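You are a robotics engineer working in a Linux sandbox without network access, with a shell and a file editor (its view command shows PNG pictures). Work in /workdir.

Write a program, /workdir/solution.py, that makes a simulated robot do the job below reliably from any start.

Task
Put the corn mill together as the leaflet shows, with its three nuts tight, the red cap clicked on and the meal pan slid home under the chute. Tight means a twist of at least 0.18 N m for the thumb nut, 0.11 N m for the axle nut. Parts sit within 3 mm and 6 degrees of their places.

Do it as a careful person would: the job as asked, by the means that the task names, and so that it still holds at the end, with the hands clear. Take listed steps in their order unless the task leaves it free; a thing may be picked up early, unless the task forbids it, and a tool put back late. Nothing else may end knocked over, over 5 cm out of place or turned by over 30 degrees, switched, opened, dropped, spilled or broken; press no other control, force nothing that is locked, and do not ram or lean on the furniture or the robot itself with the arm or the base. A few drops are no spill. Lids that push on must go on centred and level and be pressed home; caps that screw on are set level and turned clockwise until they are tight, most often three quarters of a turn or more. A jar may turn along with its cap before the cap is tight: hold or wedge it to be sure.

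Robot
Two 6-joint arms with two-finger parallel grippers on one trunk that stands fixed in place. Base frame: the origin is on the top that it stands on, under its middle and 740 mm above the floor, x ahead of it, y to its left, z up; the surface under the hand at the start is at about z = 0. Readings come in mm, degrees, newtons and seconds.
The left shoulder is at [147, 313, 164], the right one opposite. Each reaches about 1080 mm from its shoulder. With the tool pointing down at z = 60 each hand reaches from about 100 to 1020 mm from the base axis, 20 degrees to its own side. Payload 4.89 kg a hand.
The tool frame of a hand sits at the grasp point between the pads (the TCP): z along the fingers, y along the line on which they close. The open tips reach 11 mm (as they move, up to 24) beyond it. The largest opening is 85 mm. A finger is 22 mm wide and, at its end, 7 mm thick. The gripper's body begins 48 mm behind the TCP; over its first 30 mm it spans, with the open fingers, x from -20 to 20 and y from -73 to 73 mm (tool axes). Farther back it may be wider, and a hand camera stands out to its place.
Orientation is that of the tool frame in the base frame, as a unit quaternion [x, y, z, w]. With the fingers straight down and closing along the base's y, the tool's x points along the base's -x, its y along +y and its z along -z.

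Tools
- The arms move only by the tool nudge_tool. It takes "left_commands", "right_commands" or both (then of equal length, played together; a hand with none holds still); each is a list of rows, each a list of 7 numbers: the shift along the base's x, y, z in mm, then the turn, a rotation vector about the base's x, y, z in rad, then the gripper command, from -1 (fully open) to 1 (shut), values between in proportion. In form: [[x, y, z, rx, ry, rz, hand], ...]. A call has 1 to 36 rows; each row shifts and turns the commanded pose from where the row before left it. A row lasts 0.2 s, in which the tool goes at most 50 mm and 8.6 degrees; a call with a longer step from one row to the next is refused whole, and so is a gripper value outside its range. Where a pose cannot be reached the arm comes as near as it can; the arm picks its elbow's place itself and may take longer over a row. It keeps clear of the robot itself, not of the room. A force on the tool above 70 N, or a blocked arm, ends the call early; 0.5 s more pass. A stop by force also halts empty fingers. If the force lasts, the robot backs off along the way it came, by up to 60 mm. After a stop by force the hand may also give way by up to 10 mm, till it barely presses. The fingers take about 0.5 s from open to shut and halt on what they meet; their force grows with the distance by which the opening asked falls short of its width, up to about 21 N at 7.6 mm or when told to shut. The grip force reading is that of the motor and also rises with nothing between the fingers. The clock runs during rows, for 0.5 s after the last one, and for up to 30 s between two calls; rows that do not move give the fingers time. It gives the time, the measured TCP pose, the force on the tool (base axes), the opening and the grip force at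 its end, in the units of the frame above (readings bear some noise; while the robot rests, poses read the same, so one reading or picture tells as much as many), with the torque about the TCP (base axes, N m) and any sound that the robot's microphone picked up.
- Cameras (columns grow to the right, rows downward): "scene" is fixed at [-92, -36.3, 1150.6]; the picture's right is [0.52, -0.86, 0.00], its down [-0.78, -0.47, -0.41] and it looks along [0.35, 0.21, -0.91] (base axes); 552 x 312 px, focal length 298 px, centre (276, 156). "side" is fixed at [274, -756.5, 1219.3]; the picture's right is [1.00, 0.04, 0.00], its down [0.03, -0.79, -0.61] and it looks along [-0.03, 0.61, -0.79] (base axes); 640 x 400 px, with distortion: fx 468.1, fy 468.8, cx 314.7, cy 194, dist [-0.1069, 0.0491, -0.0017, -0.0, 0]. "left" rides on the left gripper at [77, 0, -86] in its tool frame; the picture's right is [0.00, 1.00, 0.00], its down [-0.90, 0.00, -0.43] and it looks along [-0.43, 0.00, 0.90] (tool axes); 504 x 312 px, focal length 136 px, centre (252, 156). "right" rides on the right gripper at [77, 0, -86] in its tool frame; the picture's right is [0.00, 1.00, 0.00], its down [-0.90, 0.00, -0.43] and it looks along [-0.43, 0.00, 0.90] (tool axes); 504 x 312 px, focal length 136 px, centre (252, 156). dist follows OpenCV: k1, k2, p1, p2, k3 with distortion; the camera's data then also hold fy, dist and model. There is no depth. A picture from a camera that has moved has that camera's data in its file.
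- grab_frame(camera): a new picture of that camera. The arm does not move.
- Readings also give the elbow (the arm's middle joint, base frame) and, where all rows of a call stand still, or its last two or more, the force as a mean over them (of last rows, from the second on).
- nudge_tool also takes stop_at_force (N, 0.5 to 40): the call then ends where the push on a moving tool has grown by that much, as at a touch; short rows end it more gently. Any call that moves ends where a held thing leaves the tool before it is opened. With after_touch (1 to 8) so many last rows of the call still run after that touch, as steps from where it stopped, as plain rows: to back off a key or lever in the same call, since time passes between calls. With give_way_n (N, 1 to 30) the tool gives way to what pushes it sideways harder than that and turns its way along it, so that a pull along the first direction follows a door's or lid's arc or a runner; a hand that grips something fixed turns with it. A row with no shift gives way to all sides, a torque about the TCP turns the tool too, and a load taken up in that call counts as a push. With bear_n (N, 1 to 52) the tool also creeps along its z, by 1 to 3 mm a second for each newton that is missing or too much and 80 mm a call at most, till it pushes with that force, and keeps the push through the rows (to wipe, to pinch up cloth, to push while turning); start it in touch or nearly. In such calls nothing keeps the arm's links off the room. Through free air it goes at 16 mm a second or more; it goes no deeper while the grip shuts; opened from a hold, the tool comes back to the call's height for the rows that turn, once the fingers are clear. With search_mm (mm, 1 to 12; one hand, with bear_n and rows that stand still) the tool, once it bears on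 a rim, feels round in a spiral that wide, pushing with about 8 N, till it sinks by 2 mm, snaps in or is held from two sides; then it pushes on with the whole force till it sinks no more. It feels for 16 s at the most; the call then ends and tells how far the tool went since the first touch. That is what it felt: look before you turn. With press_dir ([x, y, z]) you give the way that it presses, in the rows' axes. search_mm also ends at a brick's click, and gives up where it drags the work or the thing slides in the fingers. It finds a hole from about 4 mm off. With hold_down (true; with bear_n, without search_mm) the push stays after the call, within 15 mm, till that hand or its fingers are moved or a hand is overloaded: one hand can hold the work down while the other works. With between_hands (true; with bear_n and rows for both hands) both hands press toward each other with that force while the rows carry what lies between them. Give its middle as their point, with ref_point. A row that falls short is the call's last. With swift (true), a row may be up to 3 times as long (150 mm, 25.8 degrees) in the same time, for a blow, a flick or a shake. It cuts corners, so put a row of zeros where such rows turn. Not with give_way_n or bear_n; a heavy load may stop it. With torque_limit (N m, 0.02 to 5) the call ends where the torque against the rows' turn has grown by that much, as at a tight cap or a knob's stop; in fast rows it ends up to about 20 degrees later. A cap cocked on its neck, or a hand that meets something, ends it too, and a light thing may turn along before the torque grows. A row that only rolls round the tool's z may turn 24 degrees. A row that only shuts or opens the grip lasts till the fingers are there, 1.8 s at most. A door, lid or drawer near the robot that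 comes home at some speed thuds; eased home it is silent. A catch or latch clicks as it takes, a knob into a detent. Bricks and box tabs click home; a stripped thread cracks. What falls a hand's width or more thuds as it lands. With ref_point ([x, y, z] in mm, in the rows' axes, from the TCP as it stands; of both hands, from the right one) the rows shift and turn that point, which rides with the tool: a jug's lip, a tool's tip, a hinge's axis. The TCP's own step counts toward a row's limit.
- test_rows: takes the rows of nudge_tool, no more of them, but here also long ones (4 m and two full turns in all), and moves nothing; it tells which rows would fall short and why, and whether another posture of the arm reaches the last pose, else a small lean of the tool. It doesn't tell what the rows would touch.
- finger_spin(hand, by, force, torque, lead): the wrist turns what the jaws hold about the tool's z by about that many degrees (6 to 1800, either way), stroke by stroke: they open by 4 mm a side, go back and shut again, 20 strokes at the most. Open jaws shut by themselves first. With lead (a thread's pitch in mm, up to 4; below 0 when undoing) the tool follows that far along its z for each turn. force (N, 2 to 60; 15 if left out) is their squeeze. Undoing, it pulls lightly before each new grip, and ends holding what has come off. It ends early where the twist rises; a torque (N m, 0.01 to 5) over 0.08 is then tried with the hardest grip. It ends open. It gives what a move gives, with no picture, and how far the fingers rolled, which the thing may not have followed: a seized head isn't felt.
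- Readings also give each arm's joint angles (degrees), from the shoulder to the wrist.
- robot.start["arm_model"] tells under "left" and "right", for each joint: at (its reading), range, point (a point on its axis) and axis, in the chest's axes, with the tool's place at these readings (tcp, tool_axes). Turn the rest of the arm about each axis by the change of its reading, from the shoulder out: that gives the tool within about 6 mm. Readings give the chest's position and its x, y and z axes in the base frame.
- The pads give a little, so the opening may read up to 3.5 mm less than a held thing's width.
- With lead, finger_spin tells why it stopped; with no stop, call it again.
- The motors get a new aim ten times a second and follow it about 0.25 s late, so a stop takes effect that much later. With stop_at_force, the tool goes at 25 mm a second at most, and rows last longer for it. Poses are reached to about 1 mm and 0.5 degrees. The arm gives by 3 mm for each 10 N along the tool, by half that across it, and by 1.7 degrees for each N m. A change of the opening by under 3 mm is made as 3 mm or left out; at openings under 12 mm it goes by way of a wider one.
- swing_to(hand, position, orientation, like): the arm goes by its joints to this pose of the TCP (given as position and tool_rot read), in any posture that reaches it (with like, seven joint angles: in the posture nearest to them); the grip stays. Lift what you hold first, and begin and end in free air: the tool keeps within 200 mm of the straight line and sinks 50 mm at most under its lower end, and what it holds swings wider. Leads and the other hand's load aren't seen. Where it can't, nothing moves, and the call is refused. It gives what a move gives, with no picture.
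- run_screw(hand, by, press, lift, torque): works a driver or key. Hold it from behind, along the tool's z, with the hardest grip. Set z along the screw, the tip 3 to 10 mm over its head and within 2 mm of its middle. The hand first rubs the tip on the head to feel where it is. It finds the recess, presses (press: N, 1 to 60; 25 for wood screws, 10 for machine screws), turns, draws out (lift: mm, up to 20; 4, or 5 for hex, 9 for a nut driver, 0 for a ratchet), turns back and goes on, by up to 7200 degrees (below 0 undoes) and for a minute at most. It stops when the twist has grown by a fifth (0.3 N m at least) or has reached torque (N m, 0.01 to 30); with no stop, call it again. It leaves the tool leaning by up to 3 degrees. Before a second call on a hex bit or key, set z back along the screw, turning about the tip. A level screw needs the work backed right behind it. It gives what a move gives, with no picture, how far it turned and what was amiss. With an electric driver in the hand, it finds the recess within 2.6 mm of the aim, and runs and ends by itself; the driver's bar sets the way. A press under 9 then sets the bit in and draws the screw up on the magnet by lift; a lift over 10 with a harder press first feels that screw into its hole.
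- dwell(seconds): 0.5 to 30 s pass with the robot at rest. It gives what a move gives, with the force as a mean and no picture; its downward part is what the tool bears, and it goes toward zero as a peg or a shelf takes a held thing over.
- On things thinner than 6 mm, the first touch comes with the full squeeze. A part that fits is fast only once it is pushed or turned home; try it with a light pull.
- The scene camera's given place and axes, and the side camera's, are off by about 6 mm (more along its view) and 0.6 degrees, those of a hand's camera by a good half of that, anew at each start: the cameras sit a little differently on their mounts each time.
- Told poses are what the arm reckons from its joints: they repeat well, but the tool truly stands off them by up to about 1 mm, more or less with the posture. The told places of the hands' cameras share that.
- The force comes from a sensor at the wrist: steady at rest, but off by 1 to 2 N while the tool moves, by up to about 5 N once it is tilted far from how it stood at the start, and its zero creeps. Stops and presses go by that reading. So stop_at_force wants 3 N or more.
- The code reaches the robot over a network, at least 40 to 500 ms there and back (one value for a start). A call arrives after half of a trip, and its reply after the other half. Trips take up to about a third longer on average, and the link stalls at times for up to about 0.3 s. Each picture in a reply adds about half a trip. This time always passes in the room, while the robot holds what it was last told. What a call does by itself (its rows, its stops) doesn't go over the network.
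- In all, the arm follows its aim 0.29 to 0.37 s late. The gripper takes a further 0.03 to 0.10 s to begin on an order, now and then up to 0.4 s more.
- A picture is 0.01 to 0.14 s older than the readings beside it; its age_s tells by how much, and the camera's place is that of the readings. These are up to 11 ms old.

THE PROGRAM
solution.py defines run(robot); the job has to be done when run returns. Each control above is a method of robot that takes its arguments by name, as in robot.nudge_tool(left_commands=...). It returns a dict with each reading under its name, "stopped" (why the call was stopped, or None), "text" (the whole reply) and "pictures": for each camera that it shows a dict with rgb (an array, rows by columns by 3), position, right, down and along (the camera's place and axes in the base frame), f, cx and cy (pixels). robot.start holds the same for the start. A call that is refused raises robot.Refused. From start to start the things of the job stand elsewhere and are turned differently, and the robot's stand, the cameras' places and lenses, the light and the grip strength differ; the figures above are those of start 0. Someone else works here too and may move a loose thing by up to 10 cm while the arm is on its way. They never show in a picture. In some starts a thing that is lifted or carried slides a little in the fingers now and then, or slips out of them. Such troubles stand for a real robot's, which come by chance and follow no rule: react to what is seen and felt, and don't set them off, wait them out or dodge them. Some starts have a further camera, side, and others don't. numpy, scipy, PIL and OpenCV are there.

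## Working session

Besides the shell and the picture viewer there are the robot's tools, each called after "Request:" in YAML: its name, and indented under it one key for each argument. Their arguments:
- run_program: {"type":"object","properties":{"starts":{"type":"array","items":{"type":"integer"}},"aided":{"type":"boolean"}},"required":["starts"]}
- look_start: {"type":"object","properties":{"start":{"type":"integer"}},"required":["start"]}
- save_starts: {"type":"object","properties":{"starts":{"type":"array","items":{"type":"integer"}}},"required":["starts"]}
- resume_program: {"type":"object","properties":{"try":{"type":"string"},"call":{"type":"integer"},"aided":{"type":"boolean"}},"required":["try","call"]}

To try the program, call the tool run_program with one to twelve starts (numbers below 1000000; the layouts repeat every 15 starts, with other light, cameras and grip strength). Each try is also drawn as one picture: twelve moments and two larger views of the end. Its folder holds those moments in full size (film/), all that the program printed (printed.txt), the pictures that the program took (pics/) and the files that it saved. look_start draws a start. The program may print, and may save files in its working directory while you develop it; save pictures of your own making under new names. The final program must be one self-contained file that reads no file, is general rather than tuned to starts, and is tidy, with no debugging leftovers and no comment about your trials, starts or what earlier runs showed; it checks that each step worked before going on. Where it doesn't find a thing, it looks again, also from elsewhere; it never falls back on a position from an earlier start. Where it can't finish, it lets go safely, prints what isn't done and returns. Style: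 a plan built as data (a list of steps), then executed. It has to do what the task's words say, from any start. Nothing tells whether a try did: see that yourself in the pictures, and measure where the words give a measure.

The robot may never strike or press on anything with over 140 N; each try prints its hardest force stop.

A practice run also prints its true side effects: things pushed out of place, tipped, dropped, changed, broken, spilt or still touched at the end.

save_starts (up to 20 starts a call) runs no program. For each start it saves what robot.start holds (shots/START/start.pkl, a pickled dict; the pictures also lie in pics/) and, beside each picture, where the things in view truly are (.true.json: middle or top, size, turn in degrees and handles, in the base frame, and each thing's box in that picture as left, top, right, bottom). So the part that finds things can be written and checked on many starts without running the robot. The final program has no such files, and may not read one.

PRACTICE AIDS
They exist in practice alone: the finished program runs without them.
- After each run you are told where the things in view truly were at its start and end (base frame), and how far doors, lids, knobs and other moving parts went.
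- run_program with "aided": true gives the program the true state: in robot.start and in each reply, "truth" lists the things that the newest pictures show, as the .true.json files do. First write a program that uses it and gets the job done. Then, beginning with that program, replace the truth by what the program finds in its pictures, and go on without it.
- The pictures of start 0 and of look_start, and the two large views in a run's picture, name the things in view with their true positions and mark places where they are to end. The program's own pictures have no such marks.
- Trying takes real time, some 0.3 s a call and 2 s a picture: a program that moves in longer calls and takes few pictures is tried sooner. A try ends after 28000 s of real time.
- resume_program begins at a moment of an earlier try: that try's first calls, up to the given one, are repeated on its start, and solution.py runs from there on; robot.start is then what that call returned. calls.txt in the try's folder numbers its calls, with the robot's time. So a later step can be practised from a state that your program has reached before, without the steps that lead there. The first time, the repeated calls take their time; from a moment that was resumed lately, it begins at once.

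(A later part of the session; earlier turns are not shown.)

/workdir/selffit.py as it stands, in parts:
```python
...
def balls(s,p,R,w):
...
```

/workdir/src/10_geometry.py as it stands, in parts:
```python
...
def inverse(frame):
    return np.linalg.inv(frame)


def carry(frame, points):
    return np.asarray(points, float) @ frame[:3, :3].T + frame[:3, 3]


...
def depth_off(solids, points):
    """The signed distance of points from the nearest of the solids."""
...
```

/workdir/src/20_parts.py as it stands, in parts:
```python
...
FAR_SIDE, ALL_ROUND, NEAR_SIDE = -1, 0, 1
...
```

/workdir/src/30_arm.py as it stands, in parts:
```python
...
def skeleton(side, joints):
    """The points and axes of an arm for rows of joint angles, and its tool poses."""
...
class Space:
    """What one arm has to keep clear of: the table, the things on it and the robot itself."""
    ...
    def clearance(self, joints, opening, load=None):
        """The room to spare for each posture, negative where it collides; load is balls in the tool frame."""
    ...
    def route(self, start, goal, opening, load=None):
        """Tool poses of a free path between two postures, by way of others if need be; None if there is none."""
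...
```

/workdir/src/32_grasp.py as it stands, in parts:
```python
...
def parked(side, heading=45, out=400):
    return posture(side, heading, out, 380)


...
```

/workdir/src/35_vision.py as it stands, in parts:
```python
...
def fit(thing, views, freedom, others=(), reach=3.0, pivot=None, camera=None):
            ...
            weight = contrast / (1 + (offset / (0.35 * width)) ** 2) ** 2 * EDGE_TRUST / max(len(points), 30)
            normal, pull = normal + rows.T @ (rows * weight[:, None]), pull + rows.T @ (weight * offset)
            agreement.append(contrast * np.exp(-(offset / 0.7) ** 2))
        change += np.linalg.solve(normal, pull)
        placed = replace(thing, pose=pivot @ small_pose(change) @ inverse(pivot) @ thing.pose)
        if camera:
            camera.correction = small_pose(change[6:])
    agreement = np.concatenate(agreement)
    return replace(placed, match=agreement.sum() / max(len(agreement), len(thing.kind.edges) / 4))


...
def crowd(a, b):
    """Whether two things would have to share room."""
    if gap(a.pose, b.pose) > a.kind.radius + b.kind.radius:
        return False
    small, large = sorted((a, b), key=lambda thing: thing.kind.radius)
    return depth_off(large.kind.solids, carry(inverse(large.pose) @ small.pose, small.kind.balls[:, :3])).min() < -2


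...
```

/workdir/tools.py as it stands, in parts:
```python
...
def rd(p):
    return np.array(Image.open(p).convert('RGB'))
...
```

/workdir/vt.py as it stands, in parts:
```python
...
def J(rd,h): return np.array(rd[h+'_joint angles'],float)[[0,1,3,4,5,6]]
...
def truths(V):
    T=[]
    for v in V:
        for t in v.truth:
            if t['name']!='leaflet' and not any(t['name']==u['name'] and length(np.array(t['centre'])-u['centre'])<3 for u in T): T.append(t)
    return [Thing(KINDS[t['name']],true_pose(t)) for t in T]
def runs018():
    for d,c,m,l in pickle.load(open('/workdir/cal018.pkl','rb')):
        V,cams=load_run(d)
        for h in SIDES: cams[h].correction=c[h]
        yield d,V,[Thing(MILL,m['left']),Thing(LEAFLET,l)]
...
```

View /workdir/v/a.png

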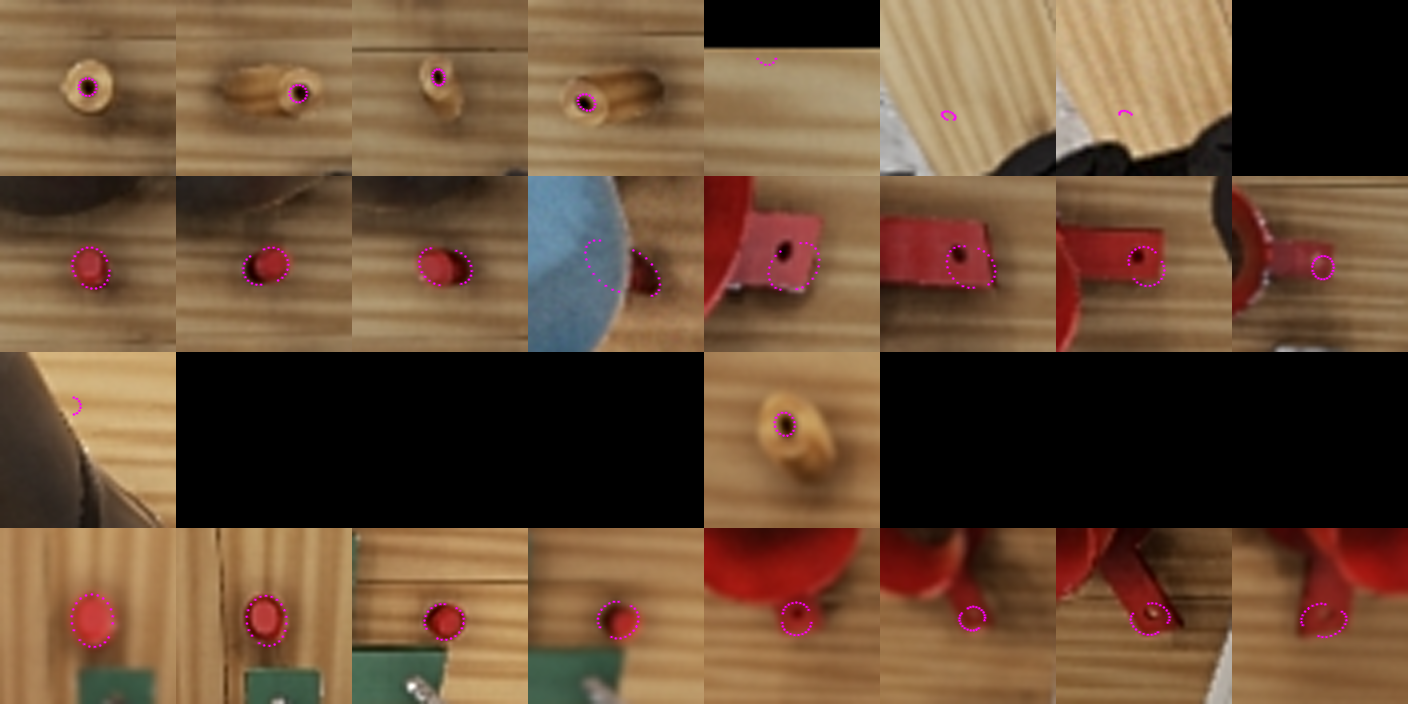

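```bash
cd /workdir; python - <<'E'
s=open('src/35_vision.py').read()
s=s.replace('''    return replace(placed, match=agreement.sum() / max(len(agreement), len(thing.kind.edges) / 4))''','''    one_view = np.where(thing.kind.edges[:, 6] == ALL_ROUND, 1, 0.5).sum()
    return replace(placed, match=agreement.sum() / max(len(agreement), one_view))''')
s=s.replace('''    return depth_off(large.kind.solids, carry(inverse(large.pose) @ small.pose, small.kind.balls[:, :3])).min() < -2''','''    ground = small.kind.balls[small.kind.balls[:, 2] < 5, :3] * [1, 1, 0.6]
    return depth_off(large.kind.solids, carry(inverse(large.pose) @ small.pose, ground)).min() < 1''')
open('src/35_vision.py','w').write(s)
E
tail -32 runs/018_start22/calls.txt | cut -c1-150 | head -14; cat > t2.py <<'E'
from vt import *
for d,V,F in runs018():
    if d[-2:]!='22': continue
    T=truths([v for v in V if v.tag in('cal','start')])
    for v in V[22:30]: print(v.side,v.tag,v.tool[:3,3],J(v.rd,'left'),J(v.rd,'right'),v.rd['clock'])
    v=V[-1]; sp=Space('right',F+T,J(v.rd,'left')); j=J(v.rd,'right'); print(j,sp.clearance(j[None],70),skeleton('right',j)['tool'][0])
E
python t2.py
```

```text
37 63.3 s nudge_tool
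38 63.4 s grab_frame
39 65.6 s nudge_tool
40 65.7 s grab_frame
41 67.7 s nudge_tool
42 67.7 s grab_frame
43 69.7 s nudge_tool
44 69.8 s grab_frame
45 72.4 s nudge_tool
46 72.5 s grab_frame
47 76.5 s nudge_tool
48 76.6 s grab_frame
49 88.2 s nudge_tool
50 97.1 s nudge_tool
right cal [ 507.2 -420.4  213.6] [-45.1 -12.2  95.9  83.6  89.9   0. ] [-17.4  -5.7 115.2 109.4  90.1 -17.4] 69.7
right cal [ 263.5 -579.9  189.7] [-45.1 -12.2  95.9  83.5  89.9   0. ] [-50.6 -20.7 129.2  92.  108.9 -47.6] 72.4
right meal pan|322|-514 [ 310.7 -589.6   96.1] [-45.1 -12.2  95.9  83.5  89.9  -0.1] [-60.3 -20.7 145.4 124.6  90.   37.9] 76.5
left thumb nut|176|-328 [ 175.  -328.8   59.3] [ 71.1  43.5  72.3 115.9  90.1 -74.7] [-160.   -28.5  106.    77.4   90.     0.2] 98.0
left square drive sleeve|202|-264 [ 184.  -339.7  164.3] [ 70.7  40.3  61.7 101.9  90.1 -32.2] [-160.   -28.5  106.    77.5   90.     0.2] 100.1
left square drive sleeve|202|-264 [ 201.  -264.5  144.5] [ 67.3  31.3  79.7 110.8  90.   54.5] [-160.   -28.5  106.    77.5   90.     0.2] 103.4
left square drive sleeve|202|-264 [ 201.2 -265.   144.5] [ 67.3  31.3  79.7 110.9  90.  -36. ] [-160.   -28.5  106.    77.5   90.     0.2] 106.8
left stud spacer|308|-243 [ 299.5 -320.2   72.2] [ 62.1  45.6  66.5 112.   89.8 -34.2] [-160.   -28.5  106.    77.4   90.     0.2] 108.9
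[-160.   -28.5  106.    77.5   90.     0.2] [50.] [[   0.94    0.34   -0.   -157.2 ]
 [   0.34   -0.94   -0.   -641.66]
 [  -0.      0.     -1.    380.34]
 [   0.      0.      0.      1.  ]]
```

```bash
cd /workdir; cat > t2.py <<'E'
from vt import *
for d,V,F in runs018():
    if d[-2:]!='22': continue
    T=truths([v for v in V if v.tag in('cal','start')])
    v=V[-1]; jl,jr=J(v.rd,'left'),J(v.rd,'right'); print(v.tag,jl)
    sp=Space('left',F+T,jr); r=sp.route(jl,parked('left'),70); print('left',None if r is None else len(r))
    sp=Space('right',F+T,parked('left')); r=sp.route(jr,parked('right'),70); print('right',None if r is None else len(r))
    print(sp.clearance(np.linspace(jr,parked('right'),20),70))
    print(sp.clearance(np.linspace(jr,parked('right'),20),85))
    print(sp.clearance(np.linspace(jr,parked('right',90,280),20),70))
E
python t2.py; tail -5 runs/018_start22/calls.txt
```

```text
thrust ring|313|11 [ 42.2  12.8 123.9 136.6  90.  128.8]
left 20
right None
[50.   50.   50.   50.   50.   50.   50.   38.34 30.14 25.84 25.63 29.64 37.26 48.28 50.   44.3  33.4  24.55 17.3  12.98]
[50.   50.   50.   50.   50.   50.   48.77 38.34 30.14 25.84 25.63 29.64 37.26 48.28 50.   44.3  33.4  24.55 17.3  12.98]
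[50. 50. 50. 50. 50. 50. 50. 50. 50. 50. 50. 50. 50. 50. 50. 50. 50. 50. 50. 50.]
64 137.4 s nudge_tool
65 137.4 s grab_frame
66 142.7 s nudge_tool
67 147.1 s nudge_tool
68 151.4 s nudge_tool
```

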